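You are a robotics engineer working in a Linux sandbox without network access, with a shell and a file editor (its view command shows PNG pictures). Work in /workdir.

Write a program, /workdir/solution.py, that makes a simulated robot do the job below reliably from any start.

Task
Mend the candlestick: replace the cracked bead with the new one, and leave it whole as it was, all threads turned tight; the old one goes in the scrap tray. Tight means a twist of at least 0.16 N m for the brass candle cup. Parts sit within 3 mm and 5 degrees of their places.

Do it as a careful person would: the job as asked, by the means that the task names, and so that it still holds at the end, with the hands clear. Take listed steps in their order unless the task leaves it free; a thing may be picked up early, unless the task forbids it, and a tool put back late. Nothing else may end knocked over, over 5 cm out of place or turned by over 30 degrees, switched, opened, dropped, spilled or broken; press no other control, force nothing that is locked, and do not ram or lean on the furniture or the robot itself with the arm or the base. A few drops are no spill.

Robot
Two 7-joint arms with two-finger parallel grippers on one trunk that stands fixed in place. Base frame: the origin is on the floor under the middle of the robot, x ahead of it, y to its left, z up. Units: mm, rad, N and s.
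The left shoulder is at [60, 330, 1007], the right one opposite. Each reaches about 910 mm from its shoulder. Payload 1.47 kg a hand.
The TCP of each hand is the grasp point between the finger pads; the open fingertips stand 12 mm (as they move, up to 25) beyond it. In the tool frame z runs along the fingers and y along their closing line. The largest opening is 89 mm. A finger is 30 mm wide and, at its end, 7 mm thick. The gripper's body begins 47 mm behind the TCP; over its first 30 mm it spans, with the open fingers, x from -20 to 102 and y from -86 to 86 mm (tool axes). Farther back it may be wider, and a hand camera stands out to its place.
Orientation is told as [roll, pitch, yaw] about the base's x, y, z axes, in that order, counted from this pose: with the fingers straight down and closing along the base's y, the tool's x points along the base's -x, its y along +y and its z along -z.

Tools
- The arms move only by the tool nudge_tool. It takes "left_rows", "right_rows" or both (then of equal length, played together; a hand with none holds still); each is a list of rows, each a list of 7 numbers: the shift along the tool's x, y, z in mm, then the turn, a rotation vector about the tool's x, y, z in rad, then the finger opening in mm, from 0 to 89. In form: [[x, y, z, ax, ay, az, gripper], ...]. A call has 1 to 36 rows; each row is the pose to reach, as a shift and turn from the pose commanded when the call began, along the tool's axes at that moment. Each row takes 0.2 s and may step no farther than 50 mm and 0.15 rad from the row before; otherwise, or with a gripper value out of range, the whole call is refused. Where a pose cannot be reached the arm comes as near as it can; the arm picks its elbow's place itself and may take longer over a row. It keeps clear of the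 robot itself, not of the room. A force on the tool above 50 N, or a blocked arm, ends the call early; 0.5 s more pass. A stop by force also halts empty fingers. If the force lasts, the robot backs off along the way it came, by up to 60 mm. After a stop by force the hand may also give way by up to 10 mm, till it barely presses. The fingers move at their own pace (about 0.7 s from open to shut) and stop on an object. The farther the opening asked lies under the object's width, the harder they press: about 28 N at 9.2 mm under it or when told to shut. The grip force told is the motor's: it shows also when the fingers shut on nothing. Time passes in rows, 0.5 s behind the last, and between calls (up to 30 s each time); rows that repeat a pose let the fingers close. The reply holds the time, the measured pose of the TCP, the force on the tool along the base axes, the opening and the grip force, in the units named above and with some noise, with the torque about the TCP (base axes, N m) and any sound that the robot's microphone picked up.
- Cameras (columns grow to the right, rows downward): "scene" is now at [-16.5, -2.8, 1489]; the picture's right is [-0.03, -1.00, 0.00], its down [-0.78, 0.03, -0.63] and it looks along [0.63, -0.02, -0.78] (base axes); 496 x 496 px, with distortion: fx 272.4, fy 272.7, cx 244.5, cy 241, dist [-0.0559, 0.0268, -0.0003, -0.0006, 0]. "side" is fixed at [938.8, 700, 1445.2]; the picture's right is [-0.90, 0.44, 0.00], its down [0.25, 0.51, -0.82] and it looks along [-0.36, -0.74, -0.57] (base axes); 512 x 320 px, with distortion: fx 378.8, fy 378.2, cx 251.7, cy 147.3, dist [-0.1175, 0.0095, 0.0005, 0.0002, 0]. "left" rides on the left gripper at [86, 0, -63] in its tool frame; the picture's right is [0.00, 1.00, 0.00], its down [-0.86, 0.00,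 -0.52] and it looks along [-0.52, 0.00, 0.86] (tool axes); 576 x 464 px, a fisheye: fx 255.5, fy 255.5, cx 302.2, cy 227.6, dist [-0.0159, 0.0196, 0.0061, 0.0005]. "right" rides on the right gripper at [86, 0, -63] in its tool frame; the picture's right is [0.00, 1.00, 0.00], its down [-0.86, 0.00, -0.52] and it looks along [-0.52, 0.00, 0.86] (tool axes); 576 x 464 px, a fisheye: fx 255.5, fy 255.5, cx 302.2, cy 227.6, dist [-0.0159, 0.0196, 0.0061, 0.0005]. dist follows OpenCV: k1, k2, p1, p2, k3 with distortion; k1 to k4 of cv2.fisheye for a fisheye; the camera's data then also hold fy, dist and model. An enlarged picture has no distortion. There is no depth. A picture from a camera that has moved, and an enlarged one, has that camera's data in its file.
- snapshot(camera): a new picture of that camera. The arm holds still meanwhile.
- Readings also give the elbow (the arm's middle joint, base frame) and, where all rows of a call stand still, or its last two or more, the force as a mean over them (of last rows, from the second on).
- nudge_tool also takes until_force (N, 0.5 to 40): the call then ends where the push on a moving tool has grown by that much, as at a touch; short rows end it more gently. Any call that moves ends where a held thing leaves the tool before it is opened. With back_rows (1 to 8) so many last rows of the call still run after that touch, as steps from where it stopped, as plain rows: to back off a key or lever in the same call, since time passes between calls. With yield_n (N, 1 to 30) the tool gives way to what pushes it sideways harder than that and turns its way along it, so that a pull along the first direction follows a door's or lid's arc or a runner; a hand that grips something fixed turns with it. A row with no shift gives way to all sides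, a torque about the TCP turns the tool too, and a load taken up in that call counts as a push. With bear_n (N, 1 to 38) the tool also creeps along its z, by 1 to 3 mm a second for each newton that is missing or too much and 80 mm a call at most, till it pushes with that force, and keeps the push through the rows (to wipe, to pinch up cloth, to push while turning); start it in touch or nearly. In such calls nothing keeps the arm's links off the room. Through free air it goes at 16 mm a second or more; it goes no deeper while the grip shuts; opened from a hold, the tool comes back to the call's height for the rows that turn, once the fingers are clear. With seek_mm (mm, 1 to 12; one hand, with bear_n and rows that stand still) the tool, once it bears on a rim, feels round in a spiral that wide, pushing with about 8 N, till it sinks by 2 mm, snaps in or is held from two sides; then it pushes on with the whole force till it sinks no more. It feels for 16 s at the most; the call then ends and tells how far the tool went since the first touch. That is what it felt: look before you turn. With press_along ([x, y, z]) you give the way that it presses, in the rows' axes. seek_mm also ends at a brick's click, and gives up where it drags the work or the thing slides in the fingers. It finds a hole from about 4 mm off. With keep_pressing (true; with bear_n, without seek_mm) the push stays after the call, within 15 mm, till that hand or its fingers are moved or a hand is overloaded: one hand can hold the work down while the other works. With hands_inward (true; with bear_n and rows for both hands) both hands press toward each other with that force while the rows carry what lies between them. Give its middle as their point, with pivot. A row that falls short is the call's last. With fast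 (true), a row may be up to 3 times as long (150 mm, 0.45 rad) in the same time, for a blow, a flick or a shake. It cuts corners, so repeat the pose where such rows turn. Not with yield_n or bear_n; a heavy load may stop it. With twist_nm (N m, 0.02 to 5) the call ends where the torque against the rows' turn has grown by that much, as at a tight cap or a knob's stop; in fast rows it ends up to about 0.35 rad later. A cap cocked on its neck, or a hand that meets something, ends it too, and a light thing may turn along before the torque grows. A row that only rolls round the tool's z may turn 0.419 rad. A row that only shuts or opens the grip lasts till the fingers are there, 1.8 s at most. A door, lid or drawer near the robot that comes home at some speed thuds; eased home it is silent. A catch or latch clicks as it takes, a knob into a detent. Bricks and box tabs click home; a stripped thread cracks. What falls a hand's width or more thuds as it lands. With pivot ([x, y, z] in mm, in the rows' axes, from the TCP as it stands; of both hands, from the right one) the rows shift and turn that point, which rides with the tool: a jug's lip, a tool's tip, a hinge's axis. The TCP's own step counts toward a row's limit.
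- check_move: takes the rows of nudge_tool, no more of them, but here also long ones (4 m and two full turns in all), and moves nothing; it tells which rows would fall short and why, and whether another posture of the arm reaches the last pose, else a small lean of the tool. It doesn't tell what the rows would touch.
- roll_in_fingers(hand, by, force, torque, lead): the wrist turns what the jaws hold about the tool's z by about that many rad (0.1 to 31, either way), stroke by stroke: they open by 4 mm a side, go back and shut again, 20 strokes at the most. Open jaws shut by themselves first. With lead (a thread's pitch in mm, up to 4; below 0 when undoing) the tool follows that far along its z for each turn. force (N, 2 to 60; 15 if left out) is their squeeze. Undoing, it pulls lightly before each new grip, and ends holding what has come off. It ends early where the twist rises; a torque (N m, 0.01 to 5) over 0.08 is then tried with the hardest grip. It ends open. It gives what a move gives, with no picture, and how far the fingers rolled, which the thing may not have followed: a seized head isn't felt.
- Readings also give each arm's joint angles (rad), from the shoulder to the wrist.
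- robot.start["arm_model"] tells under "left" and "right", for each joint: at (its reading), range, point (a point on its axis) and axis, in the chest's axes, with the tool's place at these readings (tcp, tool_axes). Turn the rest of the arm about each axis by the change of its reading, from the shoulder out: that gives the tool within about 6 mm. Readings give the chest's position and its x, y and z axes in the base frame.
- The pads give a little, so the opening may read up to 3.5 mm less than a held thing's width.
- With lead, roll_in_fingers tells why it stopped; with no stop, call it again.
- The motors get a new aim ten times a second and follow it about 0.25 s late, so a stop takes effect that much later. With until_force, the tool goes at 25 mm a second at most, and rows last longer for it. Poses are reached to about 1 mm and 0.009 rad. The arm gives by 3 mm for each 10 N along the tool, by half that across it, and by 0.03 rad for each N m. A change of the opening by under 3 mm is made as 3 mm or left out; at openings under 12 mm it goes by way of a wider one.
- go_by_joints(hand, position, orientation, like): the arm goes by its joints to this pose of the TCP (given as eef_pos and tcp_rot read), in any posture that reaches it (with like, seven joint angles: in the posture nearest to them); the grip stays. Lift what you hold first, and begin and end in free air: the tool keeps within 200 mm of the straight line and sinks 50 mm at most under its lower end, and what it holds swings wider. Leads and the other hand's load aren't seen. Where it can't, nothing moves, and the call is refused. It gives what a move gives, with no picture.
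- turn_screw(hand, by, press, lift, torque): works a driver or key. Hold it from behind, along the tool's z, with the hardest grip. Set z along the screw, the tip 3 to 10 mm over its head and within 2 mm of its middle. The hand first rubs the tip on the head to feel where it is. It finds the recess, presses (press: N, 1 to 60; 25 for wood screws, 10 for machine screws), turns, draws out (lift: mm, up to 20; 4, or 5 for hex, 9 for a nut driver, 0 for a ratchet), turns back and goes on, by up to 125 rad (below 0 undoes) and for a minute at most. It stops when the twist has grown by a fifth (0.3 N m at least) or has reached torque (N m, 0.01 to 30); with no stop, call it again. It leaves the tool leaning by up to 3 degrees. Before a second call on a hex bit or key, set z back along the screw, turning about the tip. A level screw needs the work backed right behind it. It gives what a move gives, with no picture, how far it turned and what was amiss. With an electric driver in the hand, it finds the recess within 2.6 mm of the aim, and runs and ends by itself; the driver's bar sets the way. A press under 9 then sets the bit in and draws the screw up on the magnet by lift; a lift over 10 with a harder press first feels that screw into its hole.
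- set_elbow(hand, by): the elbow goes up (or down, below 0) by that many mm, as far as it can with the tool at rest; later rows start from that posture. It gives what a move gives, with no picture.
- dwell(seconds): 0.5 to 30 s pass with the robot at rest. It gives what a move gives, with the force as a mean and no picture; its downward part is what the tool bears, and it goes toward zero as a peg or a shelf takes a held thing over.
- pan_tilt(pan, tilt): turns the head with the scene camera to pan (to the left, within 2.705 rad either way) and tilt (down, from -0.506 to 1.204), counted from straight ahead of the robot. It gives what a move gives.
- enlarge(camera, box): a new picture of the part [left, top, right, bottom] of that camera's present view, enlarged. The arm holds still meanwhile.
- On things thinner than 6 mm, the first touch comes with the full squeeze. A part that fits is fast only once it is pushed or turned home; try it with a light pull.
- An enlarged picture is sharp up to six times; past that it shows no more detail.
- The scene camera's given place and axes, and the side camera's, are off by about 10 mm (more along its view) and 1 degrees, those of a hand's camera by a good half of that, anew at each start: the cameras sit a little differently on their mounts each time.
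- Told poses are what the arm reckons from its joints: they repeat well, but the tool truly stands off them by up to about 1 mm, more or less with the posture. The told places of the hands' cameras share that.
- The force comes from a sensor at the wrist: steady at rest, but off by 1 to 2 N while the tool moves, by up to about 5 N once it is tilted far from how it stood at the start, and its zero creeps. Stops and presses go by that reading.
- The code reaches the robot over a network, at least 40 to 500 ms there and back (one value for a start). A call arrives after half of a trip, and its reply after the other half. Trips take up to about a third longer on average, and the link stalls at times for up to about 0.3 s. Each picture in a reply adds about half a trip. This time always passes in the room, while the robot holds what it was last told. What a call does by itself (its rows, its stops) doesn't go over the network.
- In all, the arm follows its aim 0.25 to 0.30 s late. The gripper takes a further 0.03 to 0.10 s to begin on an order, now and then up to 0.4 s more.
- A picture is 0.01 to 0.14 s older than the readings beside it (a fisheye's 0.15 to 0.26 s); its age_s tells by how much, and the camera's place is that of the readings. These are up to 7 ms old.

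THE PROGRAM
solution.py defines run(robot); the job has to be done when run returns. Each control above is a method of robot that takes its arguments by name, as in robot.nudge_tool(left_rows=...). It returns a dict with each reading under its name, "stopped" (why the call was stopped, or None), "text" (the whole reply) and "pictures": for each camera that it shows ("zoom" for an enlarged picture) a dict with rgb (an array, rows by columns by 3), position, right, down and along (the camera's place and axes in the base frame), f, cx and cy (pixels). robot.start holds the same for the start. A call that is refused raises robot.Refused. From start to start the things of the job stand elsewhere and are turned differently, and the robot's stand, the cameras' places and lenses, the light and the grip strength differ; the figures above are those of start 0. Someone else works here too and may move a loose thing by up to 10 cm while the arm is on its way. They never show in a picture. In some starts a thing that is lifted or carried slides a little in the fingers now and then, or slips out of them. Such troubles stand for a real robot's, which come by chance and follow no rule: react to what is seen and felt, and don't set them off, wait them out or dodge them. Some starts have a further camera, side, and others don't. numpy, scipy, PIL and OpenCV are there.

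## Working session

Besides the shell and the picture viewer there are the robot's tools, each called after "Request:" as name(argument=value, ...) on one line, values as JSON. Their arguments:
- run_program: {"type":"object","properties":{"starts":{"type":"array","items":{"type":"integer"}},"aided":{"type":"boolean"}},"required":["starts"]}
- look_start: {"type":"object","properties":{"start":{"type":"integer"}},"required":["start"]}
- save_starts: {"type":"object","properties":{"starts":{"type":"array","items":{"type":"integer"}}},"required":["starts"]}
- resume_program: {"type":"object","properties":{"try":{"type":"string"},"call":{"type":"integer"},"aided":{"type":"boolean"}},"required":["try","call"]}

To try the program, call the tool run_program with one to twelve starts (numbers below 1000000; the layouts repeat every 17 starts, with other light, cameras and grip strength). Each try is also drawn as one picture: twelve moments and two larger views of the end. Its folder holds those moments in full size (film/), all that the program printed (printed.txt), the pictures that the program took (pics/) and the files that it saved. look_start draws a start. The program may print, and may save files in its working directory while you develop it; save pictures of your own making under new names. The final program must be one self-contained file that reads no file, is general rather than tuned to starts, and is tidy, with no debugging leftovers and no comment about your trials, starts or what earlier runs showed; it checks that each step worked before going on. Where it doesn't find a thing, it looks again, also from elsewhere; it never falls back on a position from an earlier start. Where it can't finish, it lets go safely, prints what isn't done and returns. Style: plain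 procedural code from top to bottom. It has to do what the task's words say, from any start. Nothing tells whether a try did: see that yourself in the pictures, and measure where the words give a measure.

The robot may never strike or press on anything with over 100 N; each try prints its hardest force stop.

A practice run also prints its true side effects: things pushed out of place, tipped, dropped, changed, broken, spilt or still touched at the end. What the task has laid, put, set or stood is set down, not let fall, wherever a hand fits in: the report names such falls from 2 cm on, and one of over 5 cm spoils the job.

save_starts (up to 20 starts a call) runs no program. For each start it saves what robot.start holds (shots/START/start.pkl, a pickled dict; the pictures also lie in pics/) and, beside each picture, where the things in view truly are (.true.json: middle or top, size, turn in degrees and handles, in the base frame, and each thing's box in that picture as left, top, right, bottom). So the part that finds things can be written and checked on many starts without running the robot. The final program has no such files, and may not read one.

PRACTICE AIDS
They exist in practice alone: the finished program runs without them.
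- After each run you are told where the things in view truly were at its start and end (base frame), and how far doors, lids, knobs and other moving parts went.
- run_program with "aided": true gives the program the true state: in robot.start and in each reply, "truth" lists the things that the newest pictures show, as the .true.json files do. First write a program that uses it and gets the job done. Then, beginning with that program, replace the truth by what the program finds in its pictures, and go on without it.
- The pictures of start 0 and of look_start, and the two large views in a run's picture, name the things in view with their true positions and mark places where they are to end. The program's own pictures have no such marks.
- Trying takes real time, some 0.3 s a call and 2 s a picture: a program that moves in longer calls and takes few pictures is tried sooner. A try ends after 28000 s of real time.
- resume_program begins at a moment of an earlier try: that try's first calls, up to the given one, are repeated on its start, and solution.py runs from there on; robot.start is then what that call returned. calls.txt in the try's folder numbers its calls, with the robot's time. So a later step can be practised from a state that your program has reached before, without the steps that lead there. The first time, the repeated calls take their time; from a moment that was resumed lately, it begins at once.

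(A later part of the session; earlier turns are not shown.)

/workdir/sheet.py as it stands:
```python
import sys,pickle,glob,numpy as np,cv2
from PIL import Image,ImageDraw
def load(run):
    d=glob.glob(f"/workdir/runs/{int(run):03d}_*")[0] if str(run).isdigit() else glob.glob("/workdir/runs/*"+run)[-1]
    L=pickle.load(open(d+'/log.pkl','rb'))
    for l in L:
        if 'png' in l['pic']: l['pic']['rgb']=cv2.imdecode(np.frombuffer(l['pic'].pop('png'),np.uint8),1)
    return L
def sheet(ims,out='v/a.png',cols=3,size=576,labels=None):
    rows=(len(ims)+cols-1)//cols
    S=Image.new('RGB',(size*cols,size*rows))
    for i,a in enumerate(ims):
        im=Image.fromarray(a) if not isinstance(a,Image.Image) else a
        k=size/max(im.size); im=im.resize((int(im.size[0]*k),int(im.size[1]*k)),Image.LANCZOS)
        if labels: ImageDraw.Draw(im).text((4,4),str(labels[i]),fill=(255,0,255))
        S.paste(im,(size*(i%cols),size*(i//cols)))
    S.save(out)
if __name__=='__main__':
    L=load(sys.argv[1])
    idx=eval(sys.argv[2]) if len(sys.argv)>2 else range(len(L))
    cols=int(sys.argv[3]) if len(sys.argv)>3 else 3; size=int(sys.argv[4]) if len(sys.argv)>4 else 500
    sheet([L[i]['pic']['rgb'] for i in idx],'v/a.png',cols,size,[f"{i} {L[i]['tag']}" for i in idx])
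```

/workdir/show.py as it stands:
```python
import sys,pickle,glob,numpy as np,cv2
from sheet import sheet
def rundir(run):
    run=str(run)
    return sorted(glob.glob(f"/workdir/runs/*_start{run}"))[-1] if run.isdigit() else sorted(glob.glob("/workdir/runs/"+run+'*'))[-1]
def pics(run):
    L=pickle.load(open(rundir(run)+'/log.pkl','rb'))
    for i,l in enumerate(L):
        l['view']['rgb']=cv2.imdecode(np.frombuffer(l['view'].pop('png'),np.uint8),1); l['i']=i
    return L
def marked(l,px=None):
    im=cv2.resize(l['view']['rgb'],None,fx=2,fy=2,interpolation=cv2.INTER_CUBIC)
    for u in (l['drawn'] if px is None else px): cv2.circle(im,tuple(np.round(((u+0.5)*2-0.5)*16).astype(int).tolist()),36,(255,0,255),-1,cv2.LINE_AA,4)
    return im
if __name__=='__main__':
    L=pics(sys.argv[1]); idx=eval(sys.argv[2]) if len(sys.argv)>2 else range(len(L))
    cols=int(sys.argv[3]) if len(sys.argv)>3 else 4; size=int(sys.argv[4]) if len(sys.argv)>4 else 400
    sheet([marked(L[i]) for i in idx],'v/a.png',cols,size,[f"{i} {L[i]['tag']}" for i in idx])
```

View /workdir/runs/025_start9/film.png

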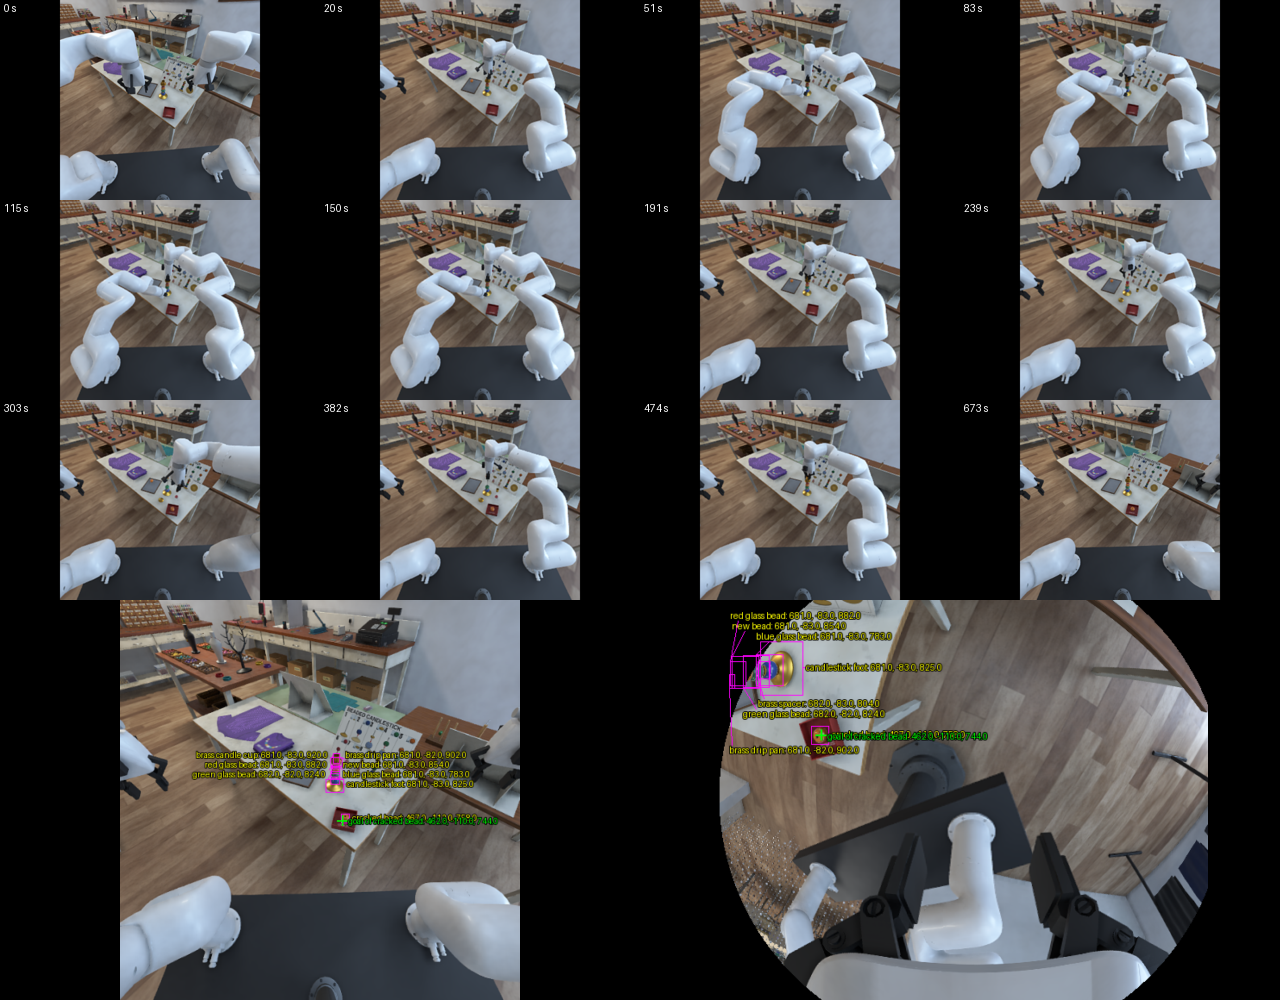

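```bash
cd /workdir; grep -n -B3 -A22 "fit fit_part.* 0.65$" runs/025_start9/log.txt | cut -c1-130 | grep -v "#" | head -30; grep -h "bear_n" runs/025*/log.txt | cut -c1-120; python3 - <<'E'
from show import *
for run in ('025_start9','025_start3'):
    P=[]
    for l in pics(run):
        t=[t['centre'][:2] for t in l['truth'] or [] if t['name']=='candlestick foot']
        if t and (not P or P[-1][1]!=t[0]): P.append((l['tag'],t[0]))
    print(P)
E
```

```text
229-     blob 25 new bead [[638.0, -253.0, 739.0]] 0.96
230:     fit fit_part [25] [ 638.48 -253.86  746.45] [ 2.11 -1.28] 0.65
231-     fit fit_part [25] [ 638.48 -253.86  746.45] [-2.11  1.27] 0.63
232-     fit fit_part [25] [ 638.31 -253.68  744.75] [  3.04 -57.1 ] 0.55
233-     fit fit_part [25] [ 638.15 -253.74  747.27] [ 26.03 -50.92] 0.58
234-     fit fit_part [25] [ 638.58 -253.31  746.99] [ 38.19 -42.69] 0.54
235-     fit fit_part [25] [ 638.48 -253.21  746.75] [ 53.61 -20.07] 0.57
236-     fit fit_part [25] [ 638.26 -253.79  747.36] [57.22 -2.69] 0.63
237-     fit fit_part [25] [ 638.19 -253.44  744.62] [53.68 19.97] 0.54
238-     fit fit_part [25] [ 638.18 -253.54  744.38] [40.18 40.68] 0.55
239-     fit fit_part [25] [ 638.59 -253.72  747.4 ] [24.21 51.82] 0.58
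240-     fit fit_part [25] [ 638.31 -253.67  744.74] [-2.99 57.1 ] 0.54
241-     fit fit_part [25] [ 638.48 -253.69  749.65] [-25.44  51.15] 0.6
242-     fit fit_part [25] [ 638.59 -253.34  747.05] [-37.14  43.59] 0.52
243-     fit fit_part [25] [ 638.52 -253.21  746.97] [-53.46  20.49] 0.56
244-     fit fit_part [25] [ 638.26 -253.81  747.39] [-57.27   1.54] 0.6
245-     fit fit_part [25] [ 638.3  -253.86  747.36] [-53.65 -20.03] 0.62
246-     fit fit_part [25] [ 638.19 -253.57  744.72] [-40.95 -39.89] 0.55
247-     fit fit_part [25] [ 638.62 -253.7   747.23] [-21.87 -52.82] 0.57
248-     part new bead True [ 638.48 -253.86  731.17] [ 0.04 -0.02  1.  ]
252-     check every row is in reach
    #32 nudge l t73.9 [349.2, -115.0, 771.4] [0.71, -0.004, -2.562] F [-4.5, 3.3, 10.4] T [-0.12, -0.08, 0.04] w 0.0 g 2
    #221 nudge l t530.2 [350.2, -115.6, 771.9] [0.703, 0.0, -2.564] F [-4.7, 3.7, 11.7] T [-0.19, -0.07, 0.02] w 0.0 g 1
    #27 nudge l t56.3 [638.0, -52.2, 771.0] [0.71, 0.0, -2.156] F [-6.6, 4.8, 12.1] T [-0.14, -0.02, -0.03] w 0.0 g 23.2
    #219 nudge l t495.5 [640.3, -51.9, 770.8] [0.71, 0.002, -2.154] F [-6.6, 4.5, 12.0] T [-0.05, -0.01, 0.0] w 0.0 g 22
[('4 survey', [678.0, -79.0]), ('75 lay_down', [681.0, -79.0]), ('250 see_stick', [681.0, -83.0])]
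[('4 survey', [376.0, -156.0]), ('252 see_stick', [375.0, -158.0])]
```

```bash
cd /workdir && ls && cat build.sh && wc -l src/*.py && cat src/a_motion.py
```

```text
__pycache__
ba.pkl
ba.py
ba2.pkl
ba2.py
ba3.py
build.sh
e1.py
e2.py
e3.py
e4.py
e5.py
e6.py
e7.py
e8.py
e9.py
ed.py
fb.pkl
fb.py
fb2.py
final.py
lg.py
mk.py
o1.txt
o2.txt
pics
rep.py
runs
sheet.py
shots
show.py
solution.py
src
src_old
start0
summ.py
t1.py
t2.py
t3.py
t4.py
t5.py
t6.py
t7.py
t8.py
turns.sh
v
vlib.py
xlib.py
#!/bin/bash
cd /workdir
cat src/a_motion.py src/b_fit.py src/c_colour.py src/d_look.py src/e_job.py > final.py
if [ "$1" == final ]; then cp final.py solution.py; else (cat final.py; echo "EXTRA='$EXTRA'.split()"; cat src/dbg.py; [ -n "$1" ] && cat $1) > solution.py; fi
python3 -m py_compile solution.py && (python3 -m pyflakes final.py 2>/dev/null; wc -l final.py)
  346 src/a_motion.py
  155 src/b_fit.py
   81 src/c_colour.py
   49 src/collect.py
   52 src/collect2.py
  191 src/d_look.py
   78 src/dbg.py
  549 src/e_job.py
 1501 total
"""Replace the cracked bead of a beaded candlestick. Units: mm, rad, N."""
from functools import partial

import cv2
import numpy as np
from scipy import ndimage
from scipy.spatial.transform import Rotation

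# ---------------------------------------------------------------- the robot and the things

HANDS = ("left", "right")
SHOULDER = {"left": np.array([60.0, 330.0, 1007.0]), "right": np.array([60.0, -330.0, 1007.0])}
REACH = 636.0
UP = np.array([0.0, 0.0, 1.0])
OPEN, SHUT = 60.0, 0.0
LENS_PLACE = np.array([86.0, 0.0, -63.0])
LENS_AXES = np.array([[0.0, -0.8555, -0.5178], [1.0, 0.0, 0.0], [0.0, -0.5178, 0.8555]])
FINGER_EDGES = np.array([[[14.6, 2.5, 20.05], [14.6, 7, 20.05]], [[14.6, 7.8, 20], [14.6, 7.8, 2]],
                         [[6.3, 11.5, 11], [6.3, 14.5, 11]], [[6.3, 14.94, 11], [6.3, 14.94, -6]],
                         [[12, 0.29, 20.1], [-12, 0.29, 20.1]], [[-15.15, 0.29, 17], [-15.15, 0.29, -15]]])
USUAL_TABLE_HEIGHT = 740.0
OVERHEAD = 300.0
LEANS = (-0.5, 1.1)  # how far the hand can lean at the table, with its camera under it and over it
ROD_HEIGHT = 171.0
PITCH = 1.0
TWIST = 0.25


def bead_shape(radius, height):
    """Shapes are lists of turned bodies from the bottom up, each with its (radius, height) profile and its kind."""
    def profile(heights):
        return [(radius * np.sqrt(1 - (h / (0.95 * radius)) ** 2), h) for h in heights]
    body = profile(np.linspace(-height / 2, height / 2, 9))
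    return [(body, "solid"), (profile([-0.26 * height]), "band"), (profile([0.26 * height]), "band")]


def raised(shape, rise):
    return [([(r, h + rise) for r, h in profile], kind) for profile, kind in shape]


FOOT_SHAPE = [([(45.9, 2.6), (45.9, 6.1)], "solid")]
LOWER_BEADS = raised(bead_shape(22.8, 34)[:1], 43) + raised(bead_shape(20.8, 31)[:1], 84.3)
PAN_SHAPE = [([(26.05, -0.5), (26.05, 7.5)], "solid"), ([(24.85, 7.5)], "rim"), ([(3.65, -1.5)], "rim")]
CUP_SHAPE = [([(7.5, -19), (7.5, -12)], "solid"), ([(13.9, -8.8), (13.9, 15)], "solid"), ([(15.2, 19)], "solid"),
             ([(10.87, 19)], "rim")]

# seat: height of the middle over the table when on the rod; hold: the TCP over the middle; width: as the jaws read it
PARTS = {
    "cracked bead": dict(shape=bead_shape(18.8, 29), radius=19, height=29, seat=114.3, hold=14, width=36.3),
    "new bead": dict(shape=bead_shape(18.8, 29), radius=19, height=29, seat=114.3, hold=14, width=36.3),
    "red bead": dict(shape=bead_shape(16.25, 26), radius=16.3, height=26, seat=142.2, hold=15, width=31.5),
    "drip pan": dict(shape=PAN_SHAPE, radius=26, height=15, seat=162.5, hold=17.5, width=50.4),
    "candle cup": dict(shape=CUP_SHAPE, radius=14.5, height=38, seat=180, hold=19, width=27.8),
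}

HUES = {"brass": (43, 13), "orange": (23, 11), "red": (355, 16), "blue": (225, 25), "green": (155, 30)}
LEAST_SCORE = 0.4
# patches of colour: (colour, height over the table, a radius within it, a radius around it, whether it lies flat)
BLOBS = {
    "candlestick": [("brass", 4, 42, 58, True), ("blue", 38, 15, 32, False), ("green", 84, 14, 29, False)],
    "scrap tray": [("red", 4, 42, 82, True), ("red", 26, 42, 82, True)],
    "cracked bead": [("orange", 18, 14, 25, False)],
    "new bead": [("orange", 18, 14, 25, False)],
    "red bead": [("red", 13, 12, 22, False)],
    "drip pan": [("brass", 11, 21, 36, True)],
    "candle cup": [("brass", 19, 11, 29, False)],
}

now = {}      # the newest readings
world = {}    # the table's height, the hands' roles and the map of the bare table
places = {}   # for each thing on the table, the point under its middle on which it rests
lies = {}     # for each part on the table, its axes
stack = []    # the parts on the rod over the green bead
held = {}     # the name of the part in a hand, that hand, and the part's middle and axes in the tool's frame
cameras = {}  # each camera's last whole picture, its colour gains and its mounting


class Trouble(Exception):
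    """A step has not worked."""


class Lost(Trouble):
    """A part has left the fingers, or is not where it was put."""


# ---------------------------------------------------------------- poses and moves

def turn(vector):
    return Rotation.from_rotvec(vector).as_matrix()


def swing(start, end):
    """The shortest rotation vector that takes one direction to another."""
    normal = np.cross(start, end)
    return normal / (np.linalg.norm(normal) + 1e-12) * np.arctan2(np.linalg.norm(normal), start @ end)


def level(angle):
    return np.array([np.cos(angle), np.sin(angle), 0.0])


def bearing(vector):
    return np.arctan2(vector[1], vector[0])


def wrap(angle):
    return (angle + np.pi) % (2 * np.pi) - np.pi


def apart(a, b):
    return np.linalg.norm((a - b)[..., :2], axis=-1)


def make_pose(position, heading, lean=0.0, toward=0.0):
    """Position, heading of the camera's side, and the lean of the fingers toward a bearing."""
    return np.array([*position, heading, lean * np.sin(toward), -lean * np.cos(toward)], float)


def axes_of(pose):
    return turn([pose[4], pose[5], 0]) @ turn(pose[3] * UP) @ np.diag([1.0, -1.0, -1.0])


def shifted(pose, shift):
    return pose + np.array([*shift, 0, 0, 0])


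def drawn_back(pose, distance):
    return shifted(pose, -distance * axes_of(pose)[:, 2])


def note(reply):
    now.update({key: value for key, value in reply.items() if key.startswith(HANDS)})
    return reply


def tool(hand):
    axes = Rotation.from_euler("xyz", now[hand + "_tcp_rot"]).as_matrix() @ np.diag([-1.0, 1.0, -1.0])
    return np.array(now[hand + "_eef_pos"], float), axes


def outward(hand, position):
    return bearing(np.asarray(position)[:2] - SHOULDER[hand][:2])


def nearer_hand(position):
    return min(HANDS, key=lambda hand: apart(position, SHOULDER[hand]))


def pose_now(hand):
    """The hand's pose, with the heading counted on the same side as its wrist joint stands."""
    position, axes = tool(hand)
    pose = np.r_[position, 0, swing(-UP, axes[:, 2])[:2]]
    heading = bearing(turn([pose[4], pose[5], 0]).T @ axes[:, 0])
    near = outward(hand, position) + now[hand + "_joint angles"][6] * (1 if hand == "left" else -1)
    pose[3] = near + wrap(heading - near)
    return pose


def wrist_of(hand, pose):
    z = axes_of(pose)[:, 2]
    back = pose[:3] - 247 * z
    side = SHOULDER[hand] - back
    side -= z * (side @ z)
    return back + 76 * side / np.linalg.norm(side)


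def spare_reach(hand, pose):
    return REACH - np.linalg.norm(wrist_of(hand, pose) - SHOULDER[hand])


def within_reach(hand, pose):
    while spare_reach(hand, pose) < 0 and apart(pose[:3], SHOULDER[hand]) > 300:
        pose = shifted(pose, -4 * level(outward(hand, pose)))
    return pose


def stack_height():
    return PARTS[stack[-1]]["seat"] + PARTS[stack[-1]]["height"] / 2 if stack else 100.0


def sizes_of(name):
    """The radii and heights of upright cylinders that cover a thing."""
    if name == "candlestick":
        return [(46, 12), (26, stack_height()), (4, ROD_HEIGHT)]
    return [(68, 28)] if name == "scrap tray" else [(PARTS[name]["radius"], PARTS[name]["height"])]


def columns(but=None):
    """The cylinders of the things on the table: rows of x, y, z of the foot, radius and height."""
    return np.array([[*places[name], *size] for name in places if name != but for size in sizes_of(name)]).reshape(-1, 5)


def half_height(name, up):
    """How high a part's middle is over what it rests on, when its axis points that way."""
    return PARTS[name]["height"] / 2 * abs(up[2]) + (PARTS[name]["radius"] - 0.5) * np.hypot(*up[:2])


def clearance(hand, pose, width, but=None):
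    """The least gap between the things on the table and the arm with its hand and load."""
    side = width / 2
    balls = [[0, sign * (side + out), z, radius] for sign in (-1, 1) for out, z, radius in ((4, 8, 17), (20, -45, 24))]
    balls += [[86, 0, -63, 22], [60, 0, -110, 22], [0, 0, -85, 42], [0, 0, -130, 48], [0, 0, -180, 48], [0, 0, -247, 50]]
    if held.get("hand") == hand:
        balls.append([*held["middle"], PARTS[held["name"]]["radius"] + 4])
    balls = np.array(balls, float)
    points = np.vstack([pose[:3] + balls[:, :3] @ axes_of(pose).T, np.linspace(SHOULDER[hand], wrist_of(hand, pose), 14)])
    things = columns(but)[:, None]
    aside = np.maximum(apart(points, things[..., :3]) - things[..., 3], 0)
    above = np.maximum(points[:, 2] - things[..., 2] - things[..., 4], 0)
    return np.min(np.hypot(aside, above) - np.r_[balls[:, 3], np.full(14, 55.0)], initial=1000)


def steps_along(poses, step):
    path = []
    for a, b in zip(poses, poses[1:]):
        count = max(np.linalg.norm((b - a)[:3]) / step, (abs(b[3] - a[3]) + np.linalg.norm((b - a)[4:])) / 0.13, 1)
        path += list(np.linspace(a, b, int(np.ceil(count)) + 1)[1:])
    return path


def check_load(hand):
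    if held.get("hand") == hand and now[hand + "_width"] < PARTS[held["name"]]["width"] - 8:
        name = held["name"]
        held.clear()
        places[name] = np.r_[tool(hand)[0][:2], world["table"]]
        raise Lost(f"the {name} has slipped out of the fingers")


def nudge(robot, hand, rows, **options):
    reply = note(robot.nudge_tool(**{hand + "_rows": np.array(rows, float).tolist()}, **options))
    check_load(hand)
    return reply["stopped"]


def row_to(hand, pose, width):
    position, axes = tool(hand)
    return np.r_[axes.T @ (pose[:3] - position), Rotation.from_matrix(axes.T @ axes_of(pose)).as_rotvec(), width]


def can_reach(robot, hand, poses):
    poses = [pose_now(hand), *poses]
    rows = [row_to(hand, pose, OPEN).tolist() for a, b in zip(poses, poses[1:]) for pose in np.linspace(a, b, 5)[1:]]
    return f"{hand} hand would fall short" not in robot.check_move(**{hand + "_rows": rows})


def move(robot, hand, poses, width, step=30.0, rest=0, **options):
    """Goes in straight lines through the poses. Tells why it has ended early, if it has."""
    path = steps_along([pose_now(hand), *poses], step)
    path += path[-1:] * rest
    while path:
        rows = []
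        while path and len(rows) < 36:
            row = row_to(hand, path[0], width)
            gap = row - (rows[-1] if rows else 0)
            if np.linalg.norm(gap[:3]) > 48 or np.linalg.norm(gap[3:6]) > 0.145 or np.linalg.norm(row[3:6]) > 2.4:
                break
            rows.append(row)
            path.pop(0)
        if not rows:
            raise Trouble(f"the {hand} arm does not follow its path")
        stopped = nudge(robot, hand, rows, **options)
        if stopped:
            return stopped
    return None


def at_height(hand, pose, z):
    return within_reach(hand, shifted(pose, (z - pose[2]) * UP))


def overhead(hand, pose):
    return at_height(hand, pose, max(pose[2], world["table"] + OVERHEAD))


def routes(hand, start, goal):
    """Ways to a pose, from the lowest up; a part is carried low for as much of the way as can be."""
    low, high = sorted((start, goal), key=lambda pose: pose[2])
    for distance in (90, 130):
        if held.get("hand") == hand and apart(low, high) > distance:
            way = high + (low - high) * distance / apart(low, high)
            yield [at_height(hand, way, start[2]), at_height(hand, way, goal[2]), goal]
    yield [goal]
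    for rise in (0, 130, 260, OVERHEAD, 340):
        z = max(high[2], world["table"] + rise)
        yield [at_height(hand, start, z), at_height(hand, goal, z), goal]


def travel(robot, hand, goal, width=OPEN):
    """Goes through free air to a pose, by the lowest route that keeps the whole arm off the things."""
    start = pose_now(hand)
    loaded = held.get("hand") == hand
    span = now[hand + "_width"] if loaded else width
    wanted = min(25, clearance(hand, start, span) - 2, clearance(hand, goal, span) - 2)
    route = max(routes(hand, start, goal),
                key=lambda route: min(wanted, *(clearance(hand, pose, span) for pose in steps_along([start, *route], 15))))
    stopped = move(robot, hand, route, SHUT if loaded else width, step=20 if loaded else 30, rest=3)
    if stopped or np.linalg.norm(tool(hand)[0] - goal[:3]) > 8:
        raise Trouble(f"the {hand} hand has not reached {goal[:3].round()}")


def settle(robot, hand, goal, width, tolerance):
    """Brings the hand exactly to a pose, by small hops where it has missed it."""
    move(robot, hand, [goal], width, step=8, rest=1)
    for _ in range(4):
        if apart(tool(hand)[0], goal[:3]) > tolerance:
            move(robot, hand, [shifted(goal, 2 * UP), goal], width, rest=1)


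def set_width(robot, hand, width):
    nudge(robot, hand, [[0, 0, 0, 0, 0, 0, width]])
    return now[hand + "_width"]


def rest_pose(hand):
    side = 1 if hand == "left" else -1
    return make_pose([330, 450 * side, 1130], 0.4 * side)


def unfold(robot, hand):
    """Takes the hand by its joints to its resting place at the robot's side, with the elbow up."""
    pose = rest_pose(hand)
    note(robot.go_by_joints(hand=hand, position=pose[:3].tolist(), orientation=[0.0, 0.0, float(wrap(pose[3] + np.pi))],
                            like=[-0.4, -0.55, 0.0, 2.1, 0.0, 1.6, 0.0]))


def is_resting(hand):
    return np.linalg.norm(tool(hand)[0] - rest_pose(hand)[:3]) < 20


def rest(robot, *hands):
    for hand in hands:
        if not is_resting(hand):
            travel(robot, hand, overhead(hand, pose_now(hand)))
            travel(robot, hand, rest_pose(hand))


def other(hand):
    return HANDS[hand == "left"]


def reach_out(robot, hand, goal, width=OPEN):
    """Takes a hand to a pose once the other is out of the way; from its rest it comes in over everything."""
    rest(robot, other(hand))
    if is_resting(hand):
        travel(robot, hand, overhead(hand, goal), width)
    travel(robot, hand, goal, width)
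```

```bash
cd /workdir && cat src/b_fit.py src/c_colour.py
```

```text
# ---------------------------------------------------------------- fitting outlines to pictures

def project(view, points):
    x, y, z = np.moveaxis((np.asarray(points, float) - view["position"]) @ view["axes"], -1, 0)
    radius = np.hypot(x, y) + 1e-9
    if view.get("model") == "fisheye":
        angle = np.arctan2(radius, z)
        scale = angle * np.polyval([*view["dist"][3::-1], 1], angle ** 2) / radius
    else:
        scale = 1 / np.maximum(z, 1e-3)
        if "dist" in view:
            scale = scale * np.polyval([view["dist"][1], view["dist"][0], 1], np.minimum(radius * scale, 1.5) ** 2)
    return np.stack([view["cx"] + view["f"] * x * scale, view["cy"] + view["f"] * y * scale], -1)


def sample(image, pixels):
    """The image's values at these pixel places; zero outside it."""
    flat = np.clip(pixels.reshape(-1, 2), -9, 9999).astype(np.float32)
    flat = np.vstack([flat, np.zeros((-len(flat) % 1024, 2), np.float32)]).reshape(-1, 1024, 2)
    values = cv2.remap(image, flat, None, cv2.INTER_LINEAR).reshape(-1, *image.shape[2:])
    return values[:pixels.size // 2].reshape(*pixels.shape[:-1], *image.shape[2:])


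def inside(view, pixels, margin=3):
    return np.all((pixels > margin) & (pixels < np.array(view["rgb"].shape[1::-1]) - margin), -1)


def circles(profile, count=72):
    angles = np.arange(count) * 2 * np.pi / count
    return np.concatenate([np.c_[r * np.cos(angles), r * np.sin(angles), np.full(count, h)] for r, h in profile])


def around(place, radius, height):
    return place + circles([(radius, 0), (radius, height)], 12)


def unit(vectors):
    return vectors / (np.linalg.norm(vectors, axis=-1, keepdims=True) + 1e-9)


def normals_of(tangents):
    return unit(tangents[:, ::-1] * [1, -1])


def turned_outline(shape, view, origin, axes):
    """The visible outline of a shape: points, their normals in the picture, and which of them lie on white bands."""
    points, normals, bands, covers = [], [], [], []
    for profile, kind in shape[::-1]:
        cloud = origin + circles(profile) @ axes.T
        pixels = project(view, cloud).astype(np.float32)
        order = np.arange(len(cloud)) if kind == "band" else cv2.convexHull(pixels, returnPoints=False).ravel()
        loop = np.r_[order, order[0]]
        length = np.r_[0, np.cumsum(np.linalg.norm(np.diff(pixels[loop], axis=0), axis=1))]
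        stations = np.linspace(0, length[-1], int(np.clip(length[-1] / 9, 24, 90)), endpoint=False)
        ring = np.stack([np.interp(stations, length, cloud[loop, k]) for k in range(3)], 1)
        seen = project(view, ring)
        shown = inside(view, seen) & (kind != "cover")
        if kind == "rim":
            shown &= unit(view["position"] - ring.mean(0)) @ axes[:, 2] > 0.2
        if kind == "band":
            shown &= np.sum(unit(ring - origin) * unit(view["position"] - ring), 1) > 0.3
        for cover in covers:
            shown &= np.array([cv2.pointPolygonTest(cover, tuple(map(float, pixel)), True) < -3 for pixel in seen])
        points.append(ring[shown])
        normals.append(normals_of(np.roll(seen, -1, 0) - np.roll(seen, 1, 0))[shown])
        bands.append(np.full(shown.sum(), kind == "band"))
        if kind in ("solid", "cover"):
            covers.append(pixels[order])
    return np.concatenate(points), np.concatenate(normals), np.concatenate(bands)


def straight_outline(segments, view, origin, axes):
    ends = origin + segments @ axes.T
    shares = [np.linspace(0.1, 0.9, int(4 + np.linalg.norm(b - a) / 2))[:, None] for a, b in ends]
    points = np.concatenate([a + share * (b - a) for share, (a, b) in zip(shares, ends)])
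    normals = np.repeat(normals_of(np.diff(project(view, ends), axis=1)[:, 0]), [len(share) for share in shares], 0)
    shown = inside(view, project(view, points))
    return points[shown], normals[shown], np.zeros(shown.sum(), bool)


def edge_strength(view, blur, pixels, normals, bands, scale):
    """The colour step across the normals, less that along the outline; on bands, how much whiter the line is."""
    blur = max(blur, 0.8)
    image = cv2.GaussianBlur(np.sqrt(view["rgb"].astype(np.float32) / 255), (0, 0), blur)
    across, down = (sample(cv2.Sobel(image, -1, *order), pixels) * (blur * 2.5 / 8) for order in ((1, 0), (0, 1)))
    square = np.linalg.norm(across * normals[..., :1] + down * normals[..., 1:], axis=-1)
    askew = np.linalg.norm(across * normals[..., 1:] - down * normals[..., :1], axis=-1)
    white = cv2.GaussianBlur(image[..., 2], (0, 0), 0.3 * scale)
    before, line, after = (sample(white, pixels + k * (2 * blur + scale) * normals) for k in (-1, 0, 1))
    return np.maximum(np.where(bands, 2 * line - before - after - abs(before - after) / 2, square - askew), 0)


def pixels_per_mm(view, point):
    return view["f"] / ((point - view["position"]) @ view["axes"][:, 2])


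def search_edges(views, outline, origin, axes, shifts, step):
    """The shift of the body, out of those given, that lays its outline best on the pictures' edges."""
    score = np.zeros(len(shifts))
    for view in views:
        points, normals, bands = (column[::1 + len(column) // 160] for column in outline(view, origin, axes))
        if len(points):
            scale = pixels_per_mm(view, origin)
            strength = edge_strength(view, 0.5 * step * scale, project(view, points + shifts[:, None]), normals, bands, scale)
            score += np.mean(strength / (strength + 0.08), 1)
    return origin + shifts[np.argmax(score)]


def nearest_edges(view, points, normals, bands, span, scale):
    """How far along its normal, in mm, the best edge lies from each outline point, and its strength."""
    span = max(span, 2.5 / scale)
    offsets = np.linspace(-span, span, 25)
    pixels = project(view, points)[:, None] + scale * offsets[:, None] * normals[:, None]
    strength = edge_strength(view, scale * span / 8, pixels, normals[:, None], bands[:, None], scale)
    peaks = strength[:, 1:-1] * (strength[:, 1:-1] >= np.maximum(strength[:, :-2], strength[:, 2:]))
    best = 1 + np.argmax(peaks / (peaks + 0.1) * np.exp(-(offsets[1:-1] / span) ** 2), 1)
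    before, peak, after = (strength[np.arange(len(best)), best + k] for k in (-1, 0, 1))
    fine = np.clip(0.5 * (after - before) / np.maximum(2 * peak - before - after, 1e-6), -1, 1)
    return offsets[best] + fine * (offsets[1] - offsets[0]), peak * (peak >= np.maximum(before, after))


def fit_edges(views, outline, origin, axes, spread, spans=(3, 3, 2, 2, 1.3, 1.3, 0.9, 0.9)):
    """Moves a body until its outline lies on the edges. Spread: how free its three shifts and three turns are.

    Returns its origin, its axes and the share of the outline that has met an edge.
    """
    moved = np.zeros(6)
    stiffness = np.diag(1 / np.maximum(spread, 1e-6) ** 2)
    for span in spans:
        matrix, vector, met = stiffness.copy(), -stiffness @ moved, []
        for view in views:
            points, normals, bands = outline(view, origin, axes)
            scale = pixels_per_mm(view, origin)
            if len(points) < 10 or scale < 0:
                return origin, axes, 0.0
            offset, strength = nearest_edges(view, points, normals, bands, span, scale)
            motions = [*np.eye(3), *(np.cross(axis, points - origin) for axis in np.eye(3))]
            pixels = project(view, points)
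            effect = np.stack([np.sum((project(view, points + 1e-3 * motion) - pixels) * normals, 1)
                               for motion in motions], 1) / (1e-3 * scale)
            weight = strength / (strength + 0.05) / (1 + (offset / (0.3 * span)) ** 2) ** 2 / 0.5 ** 2
            matrix += effect.T @ (effect * weight[:, None])
            vector += effect.T @ (offset * weight)
            met.append(np.mean((np.abs(offset) < max(0.8, 1 / scale)) & (strength > 0.025)))
        change = np.linalg.solve(matrix, vector)
        moved += change
        origin, axes = origin + change[:3], turn(change[3:]) @ axes
    return origin, axes, min(met)


def grid(spans, step):
    ticks = [np.arange(-round(span / step), round(span / step) + 1) * step for span in spans]
    return np.stack(np.meshgrid(*ticks, indexing="ij"), -1).reshape(-1, len(spans))


# ---------------------------------------------------------------- finding things by their colours

def white_balance(rgb):
    """Channel gains that make the bright, pale parts of a picture grey."""
    pixels = rgb.reshape(-1, 3).astype(np.float32) + 1
    gain = np.ones(3, np.float32)
    for limit in (0.35, 0.2, 0.12):
        low, high = (pixels * gain).min(1), (pixels * gain).max(1)
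        pale = (1 - low / high < limit) & (low > np.percentile(low, 60)) & (pixels.max(1) < 250)
        if pale.sum() > 100:
            gain = pixels[pale].mean() / pixels[pale].mean(0)
    return gain


def colours_of(view):
    return cv2.split(cv2.cvtColor(view["rgb"] * (cameras[view["camera"]]["gain"] / 255), cv2.COLOR_RGB2HSV))


def tint(view, colour):
    hue, saturation, value = colours_of(view)
    middle, span = HUES[colour]
    match = np.exp(-(((hue - middle + 180) % 360 - 180) / span) ** 4)
    return (match * np.clip((saturation - 0.25) / 0.2, 0, 1) * (value > 0.08)).astype(np.float32)


def tint_of(view, name, colour):
    """Where the picture has that colour, leaving out known things that could be taken for the named part."""
    mask = tint(view, colour)
    for known, place in places.items():
        if name in PARTS and known != name and (known == "candlestick" or BLOBS[known][0][0] == colour):
            for radius, height in sizes_of(known):
                hull = cv2.convexHull(np.clip(project(view, around(place, radius + 3, height)), -9999, 9999).astype(np.int32))
                cv2.fillConvexPoly(mask, hull, 0)
    return mask


def blob_scores(view, name, cells):
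    """For each place, how well the picture shows a thing there: its colours within it and none around it."""
    scores = []
    for colour, height, inner, outer, flat in BLOBS[name]:
        mask = tint_of(view, name, colour)
        centres = cells + height * UP
        sight = centres - view["position"]
        ahead = sight @ view["axes"][:, 2] > 20
        normal = np.tile(UP, (len(cells), 1)) if flat else unit(sight)
        first = unit(np.cross(normal, view["axes"][:, 0]))
        plane = np.stack([first, np.cross(normal, first)], 1)
        within, around = (sample(mask, project(view, centres[:, None] + circles(rings, 12)[:, :2] @ plane)).mean(1)
                          for rings in ([(inner, 0), (inner / 2, 0)], [(outer, 0)]))
        scores.append(ahead * (within - around))
    return np.mean(scores, 0)


def best_places(view, name, cells, count):
    """Up to so many likely places of a thing, well apart, the best first."""
    scores = blob_scores(view, name, cells)
    found = []
    while len(found) < count and scores.max() > LEAST_SCORE:
        near = apart(cells, cells[np.argmax(scores)]) < 50
        found.append(cells[near & (scores >= scores.max() - 0.04)].mean(0))
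        scores = np.where(near, -1, scores)
    return found


def pale(view):
    """Where the picture is colourless and smooth, as the bare table is."""
    _, saturation, value = (cv2.GaussianBlur(channel, (0, 0), 1) for channel in colours_of(view))
    return ((saturation < 0.2) & (np.hypot(*np.gradient(np.log(value + 0.02))) < 0.025)).astype(np.float32)


def map_table(view):
    """Notes for cells round the candlestick how much bare table there is about each."""
    cells = places["candlestick"] + grid((400, 400, 0), 5)
    marks = ndimage.label(sample(pale(view), project(view, cells)).reshape(161, 161) < 0.9, np.ones((3, 3)))[0]
    areas = ndimage.label((marks == 0) | (np.bincount(marks.ravel())[marks] < 8))[0]
    close = areas.ravel()[apart(cells, places["candlestick"]) < 75]
    shares = np.bincount(close[close > 0], minlength=1)
    table = np.pad(np.isin(areas, np.flatnonzero(shares > 0.15 * shares.sum())), 1)
    world.update(cells=cells, room=5 * ndimage.distance_transform_edt(table)[1:-1, 1:-1].ravel())
```

```bash
cd /workdir && cat src/d_look.py
```

```text
# ---------------------------------------------------------------- looking

def mounted(view):
    """A hand camera's view with the place and axes that its mounting gives."""
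    position, axes = view["tool"]
    place, facing = cameras[view["camera"]]["mount"]
    return dict(view, position=position + axes @ place, axes=axes @ facing)


def view_of(camera, picture):
    if camera in HANDS:
        return mounted(dict(picture, camera=camera, tool=tool(camera)))
    return dict(picture, camera=camera, position=picture["position"] + cameras[camera]["shift"],
                axes=np.c_[picture["right"], picture["down"], picture["along"]])


def shoot(robot, camera, points=None):
    """A new picture: whole, or enlarged round the points."""
    if points is None:
        cameras[camera]["whole"] = note(robot.snapshot(camera=camera))["pictures"][camera]
        return view_of(camera, cameras[camera]["whole"])
    whole = view_of(camera, cameras[camera]["whole"])
    pixels = project(whole, points)
    size = np.array(whole["rgb"].shape[1::-1])
    half = np.clip(np.ptp(pixels, axis=0).max() / 2, 48, 170)
    middle = np.clip((pixels.min(0) + pixels.max(0)) / 2, half, size - half)
    box = np.r_[middle - half, middle + half].astype(int).tolist()
    return view_of(camera, note(robot.enlarge(camera=camera, box=box))["pictures"]["zoom"])


def stick_shape(exact=False):
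    """The candlestick as it now is. Exact: what has play on the rod only hides the rest."""
    shape = list(LOWER_BEADS)
    for name in stack:
        shape += raised(PARTS[name]["shape"], PARTS[name]["seat"]) if name != "candle cup" else []
    if exact:
        shape = [(profile, "cover") for profile, kind in shape if kind == "solid"]
    if "candle cup" in stack:
        return FOOT_SHAPE + shape + raised(CUP_SHAPE, PARTS["candle cup"]["seat"])
    rod = [(3, min(stack_height(), ROD_HEIGHT - 9)), (3, ROD_HEIGHT - 0.7)]
    return FOOT_SHAPE + shape + [(rod, "solid"), ([(2.3, ROD_HEIGHT)], "rim")]


def stick_points():
    return np.vstack([around(places["candlestick"], 58, 0), around(places["candlestick"] + 160 * UP, 34, 45)])


def hand_outline(view, origin, axes):
    """What a hand camera's picture shows, in the tool's frame: the fingers, or else the candlestick."""
    if "opening" in view:
        edges = FINGER_EDGES + [0, view["opening"] / 2, 0]
        return straight_outline(np.concatenate([edges, edges * [1, -1, 1]]), view, origin, axes)
    position, frame = view["tool"]
    return turned_outline(stick_shape(True), view, origin + axes @ frame.T @ (places["candlestick"] - position), axes @ frame.T)


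def fit_mount(hand, views, span, least):
    """Finds how the camera sits on the hand, searching that far for it. Tells whether the pictures agree."""
    place, facing = cameras[hand]["mount"]
    views = [dict(view, position=place, axes=facing) for view in views]
    origin = search_edges(views, hand_outline, np.zeros(3), np.eye(3), grid((span, span, 2.5 * span), 1.5) @ facing.T, 1.5)
    origin, axes, met = fit_edges(views, hand_outline, origin, np.eye(3), [9, 9, 9, 0.008, 0.008, 0.008],
                                  (2, 2, 1.5, 1.5, 1, 1, 0.7, 0.7))
    if met > least:
        cameras[hand]["mount"] = axes.T @ (place - origin), axes.T @ facing
    return met > least


def calibrate(robot, hand):
    """Places an empty hand's camera by the look of its own fingers, unless that has been done."""
    if "fingers" not in cameras[hand]:
        opening = set_width(robot, hand, OPEN)
        position, axes = tool(hand)
        view = dict(shoot(robot, hand, position + grid((1, 1, 0), 1) * [22, 56, 0] @ axes.T), opening=opening)
        if fit_mount(hand, [view], 12, 0.85):
            cameras[hand]["fingers"] = view
    return "fingers" in cameras[hand]


def spot(view, name, near, span):
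    """Where near a place the picture shows a thing's colours best; None where it does not show them."""
    cells = np.r_[near[:2], world["table"]] + grid((span, span, 0), max(2, span / 35))
    return next(iter(best_places(view, name, cells, 1)), None)


def overview(robot, pan):
    """The head's enlarged picture of the table at that bearing."""
    robot.pan_tilt(pan=pan, tilt=0.87)
    shoot(robot, "scene")
    return shoot(robot, "scene", around(600 * level(pan) + world["table"] * UP, 360, 0))


def table_cells():
    cells = grid((450, 700, 0), 6) + [600, 0, world["table"]]
    return cells[np.minimum(*(apart(cells, SHOULDER[hand]) for hand in HANDS)) < 920]


def guesses(robot, name):
    """Places to look for a thing: where it was, then what the head and the side camera suggest."""
    if name in places:
        yield places[name]
    for pan in (0.0, 0.5, -0.5, None):
        if pan is not None or "side" in cameras:
            rest(robot, *HANDS)
            yield from best_places(shoot(robot, "side") if pan is None else overview(robot, pan), name, table_cells(), 2)


def locate(robot, name):
    """Finds a thing from above. A place counts once two looks from different sides agree on it."""
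    for guess in guesses(robot, name):
        hand = held.get("hand", nearer_hand(guess))
        for offset in (1.6, -1.6, 0):
            heading = outward(hand, guess) + offset
            ahead = 50 * level(heading) * (name == "candlestick")
            reach_out(robot, hand, at_height(hand, make_pose(guess + ahead, heading), world["table"] + OVERHEAD))
            if not calibrate(robot, hand):
                continue
            place = spot(shoot(robot, hand, around(guess, 190, 60)), name, guess, 140)
            if place is not None and apart(place, guess) < 20:
                places[name] = place
                return
            guess = guess if place is None else place
    raise Trouble(f"the {name} is not to be found")


def fit_stick(views, span, rise, least):
    """Fits the candlestick near its known place; rise is how free its height is. Tells whether it is there."""
    outline = partial(turned_outline, stick_shape())
    origin = search_edges(views, outline, places["candlestick"], np.eye(3), grid((span, span, rise), 1.5), 1.5)
    origin, axes, whole = fit_edges(views, outline, origin, np.eye(3), [5, 5, rise, 0.003, 0.003, 0], (3, 2, 1.5, 1))
    outline = partial(turned_outline, stick_shape(True))
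    origin, axes, exact = fit_edges(views, outline, origin, axes, [2, 2, rise, 0.003, 0.003, 0], (1.5, 1, 1, 0.8))
    if min(whole, exact) > least:
        places["candlestick"] = origin + ROD_HEIGHT * (axes[:, 2] - UP)
    return min(whole, exact) > least


def fit_part(view, name, middle, axes, shifts, spread):
    """Fits a part near a place. Returns its middle, its axes and the share of its outline that has met an edge."""
    outline = partial(turned_outline, PARTS[name]["shape"])
    middle = search_edges([view], outline, middle, axes, shifts, 1.5)
    middle, axes, _ = fit_edges([view], outline, middle, axes, spread, (3, 3, 2, 2, 1.3, 1.3))
    middle = search_edges([view], outline, middle, axes, grid((12,), 0.5) * unit(middle - view["position"]), 0.4)
    return fit_edges([view], outline, middle, axes, spread, (0.8, 0.7, 0.6, 0.6))


def see_part(robot, hand, name):
    """Measures where and how a part lies on the table below the hand. Tells whether it is there."""
    view = shoot(robot, hand, around(places[name], PARTS[name]["radius"] + 25, PARTS[name]["height"]))
    place = spot(view, name, places[name], 24)
    if place is None:
        return False
    attitudes = [np.eye(3), turn([np.pi, 0, 0])] + [turn(np.pi / 2 * level(k * np.pi / 8)) for k in range(16)]
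    fits = []
    for axes in attitudes:
        middle = place + half_height(name, axes[:, 2]) * UP
        fits.append(fit_part(view, name, middle, axes, grid((9, 9, 6), 1.5), [5, 5, 4, 0.05, 0.05, 0.2]))
        if fits[0][2] > 0.9:
            break
    middle, axes, met = max(fits, key=lambda fit: fit[2])
    if met > 0.6:
        places[name], lies[name] = middle - half_height(name, axes[:, 2]) * UP, axes
    return met > 0.6


def height_on_rod(view, name):
    """How far over its seat the picture shows a part as the topmost on the rod; None where it does not."""
    seat = places["candlestick"] + PARTS[name]["seat"] * UP
    middle, _, met = fit_part(view, name, seat, np.eye(3), grid((1.5, 1.5, 4.5), 1.5), [1, 1, 3, 0.02, 0.02, 0])
    return middle[2] - seat[2] if met > 0.6 and apart(middle, seat) < 4 and -5 < middle[2] - seat[2] < 8 else None


def hold_in_view(hand):
    position, axes = tool(hand)
    return position + axes @ held["middle"], axes @ held["axes"]


def load_points(hand):
    part = PARTS[held["name"]]
    return around(hold_in_view(hand)[0] - (part["height"] / 2 + 4) * UP, part["radius"] + 8, part["height"] + 8)


def examine_load(view):
    """Measures how the part sits in the fingers."""
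    position, frame = view["tool"]
    middle, axes = hold_in_view(held["hand"])
    middle, axes, met = fit_part(view, held["name"], middle, axes, grid((6, 0, 6), 1.5) @ frame.T, [3, 3, 3, 0.05, 0.05, 0])
    if met > 0.6:
        held.update(middle=frame.T @ (middle - position), axes=frame.T @ axes)
```

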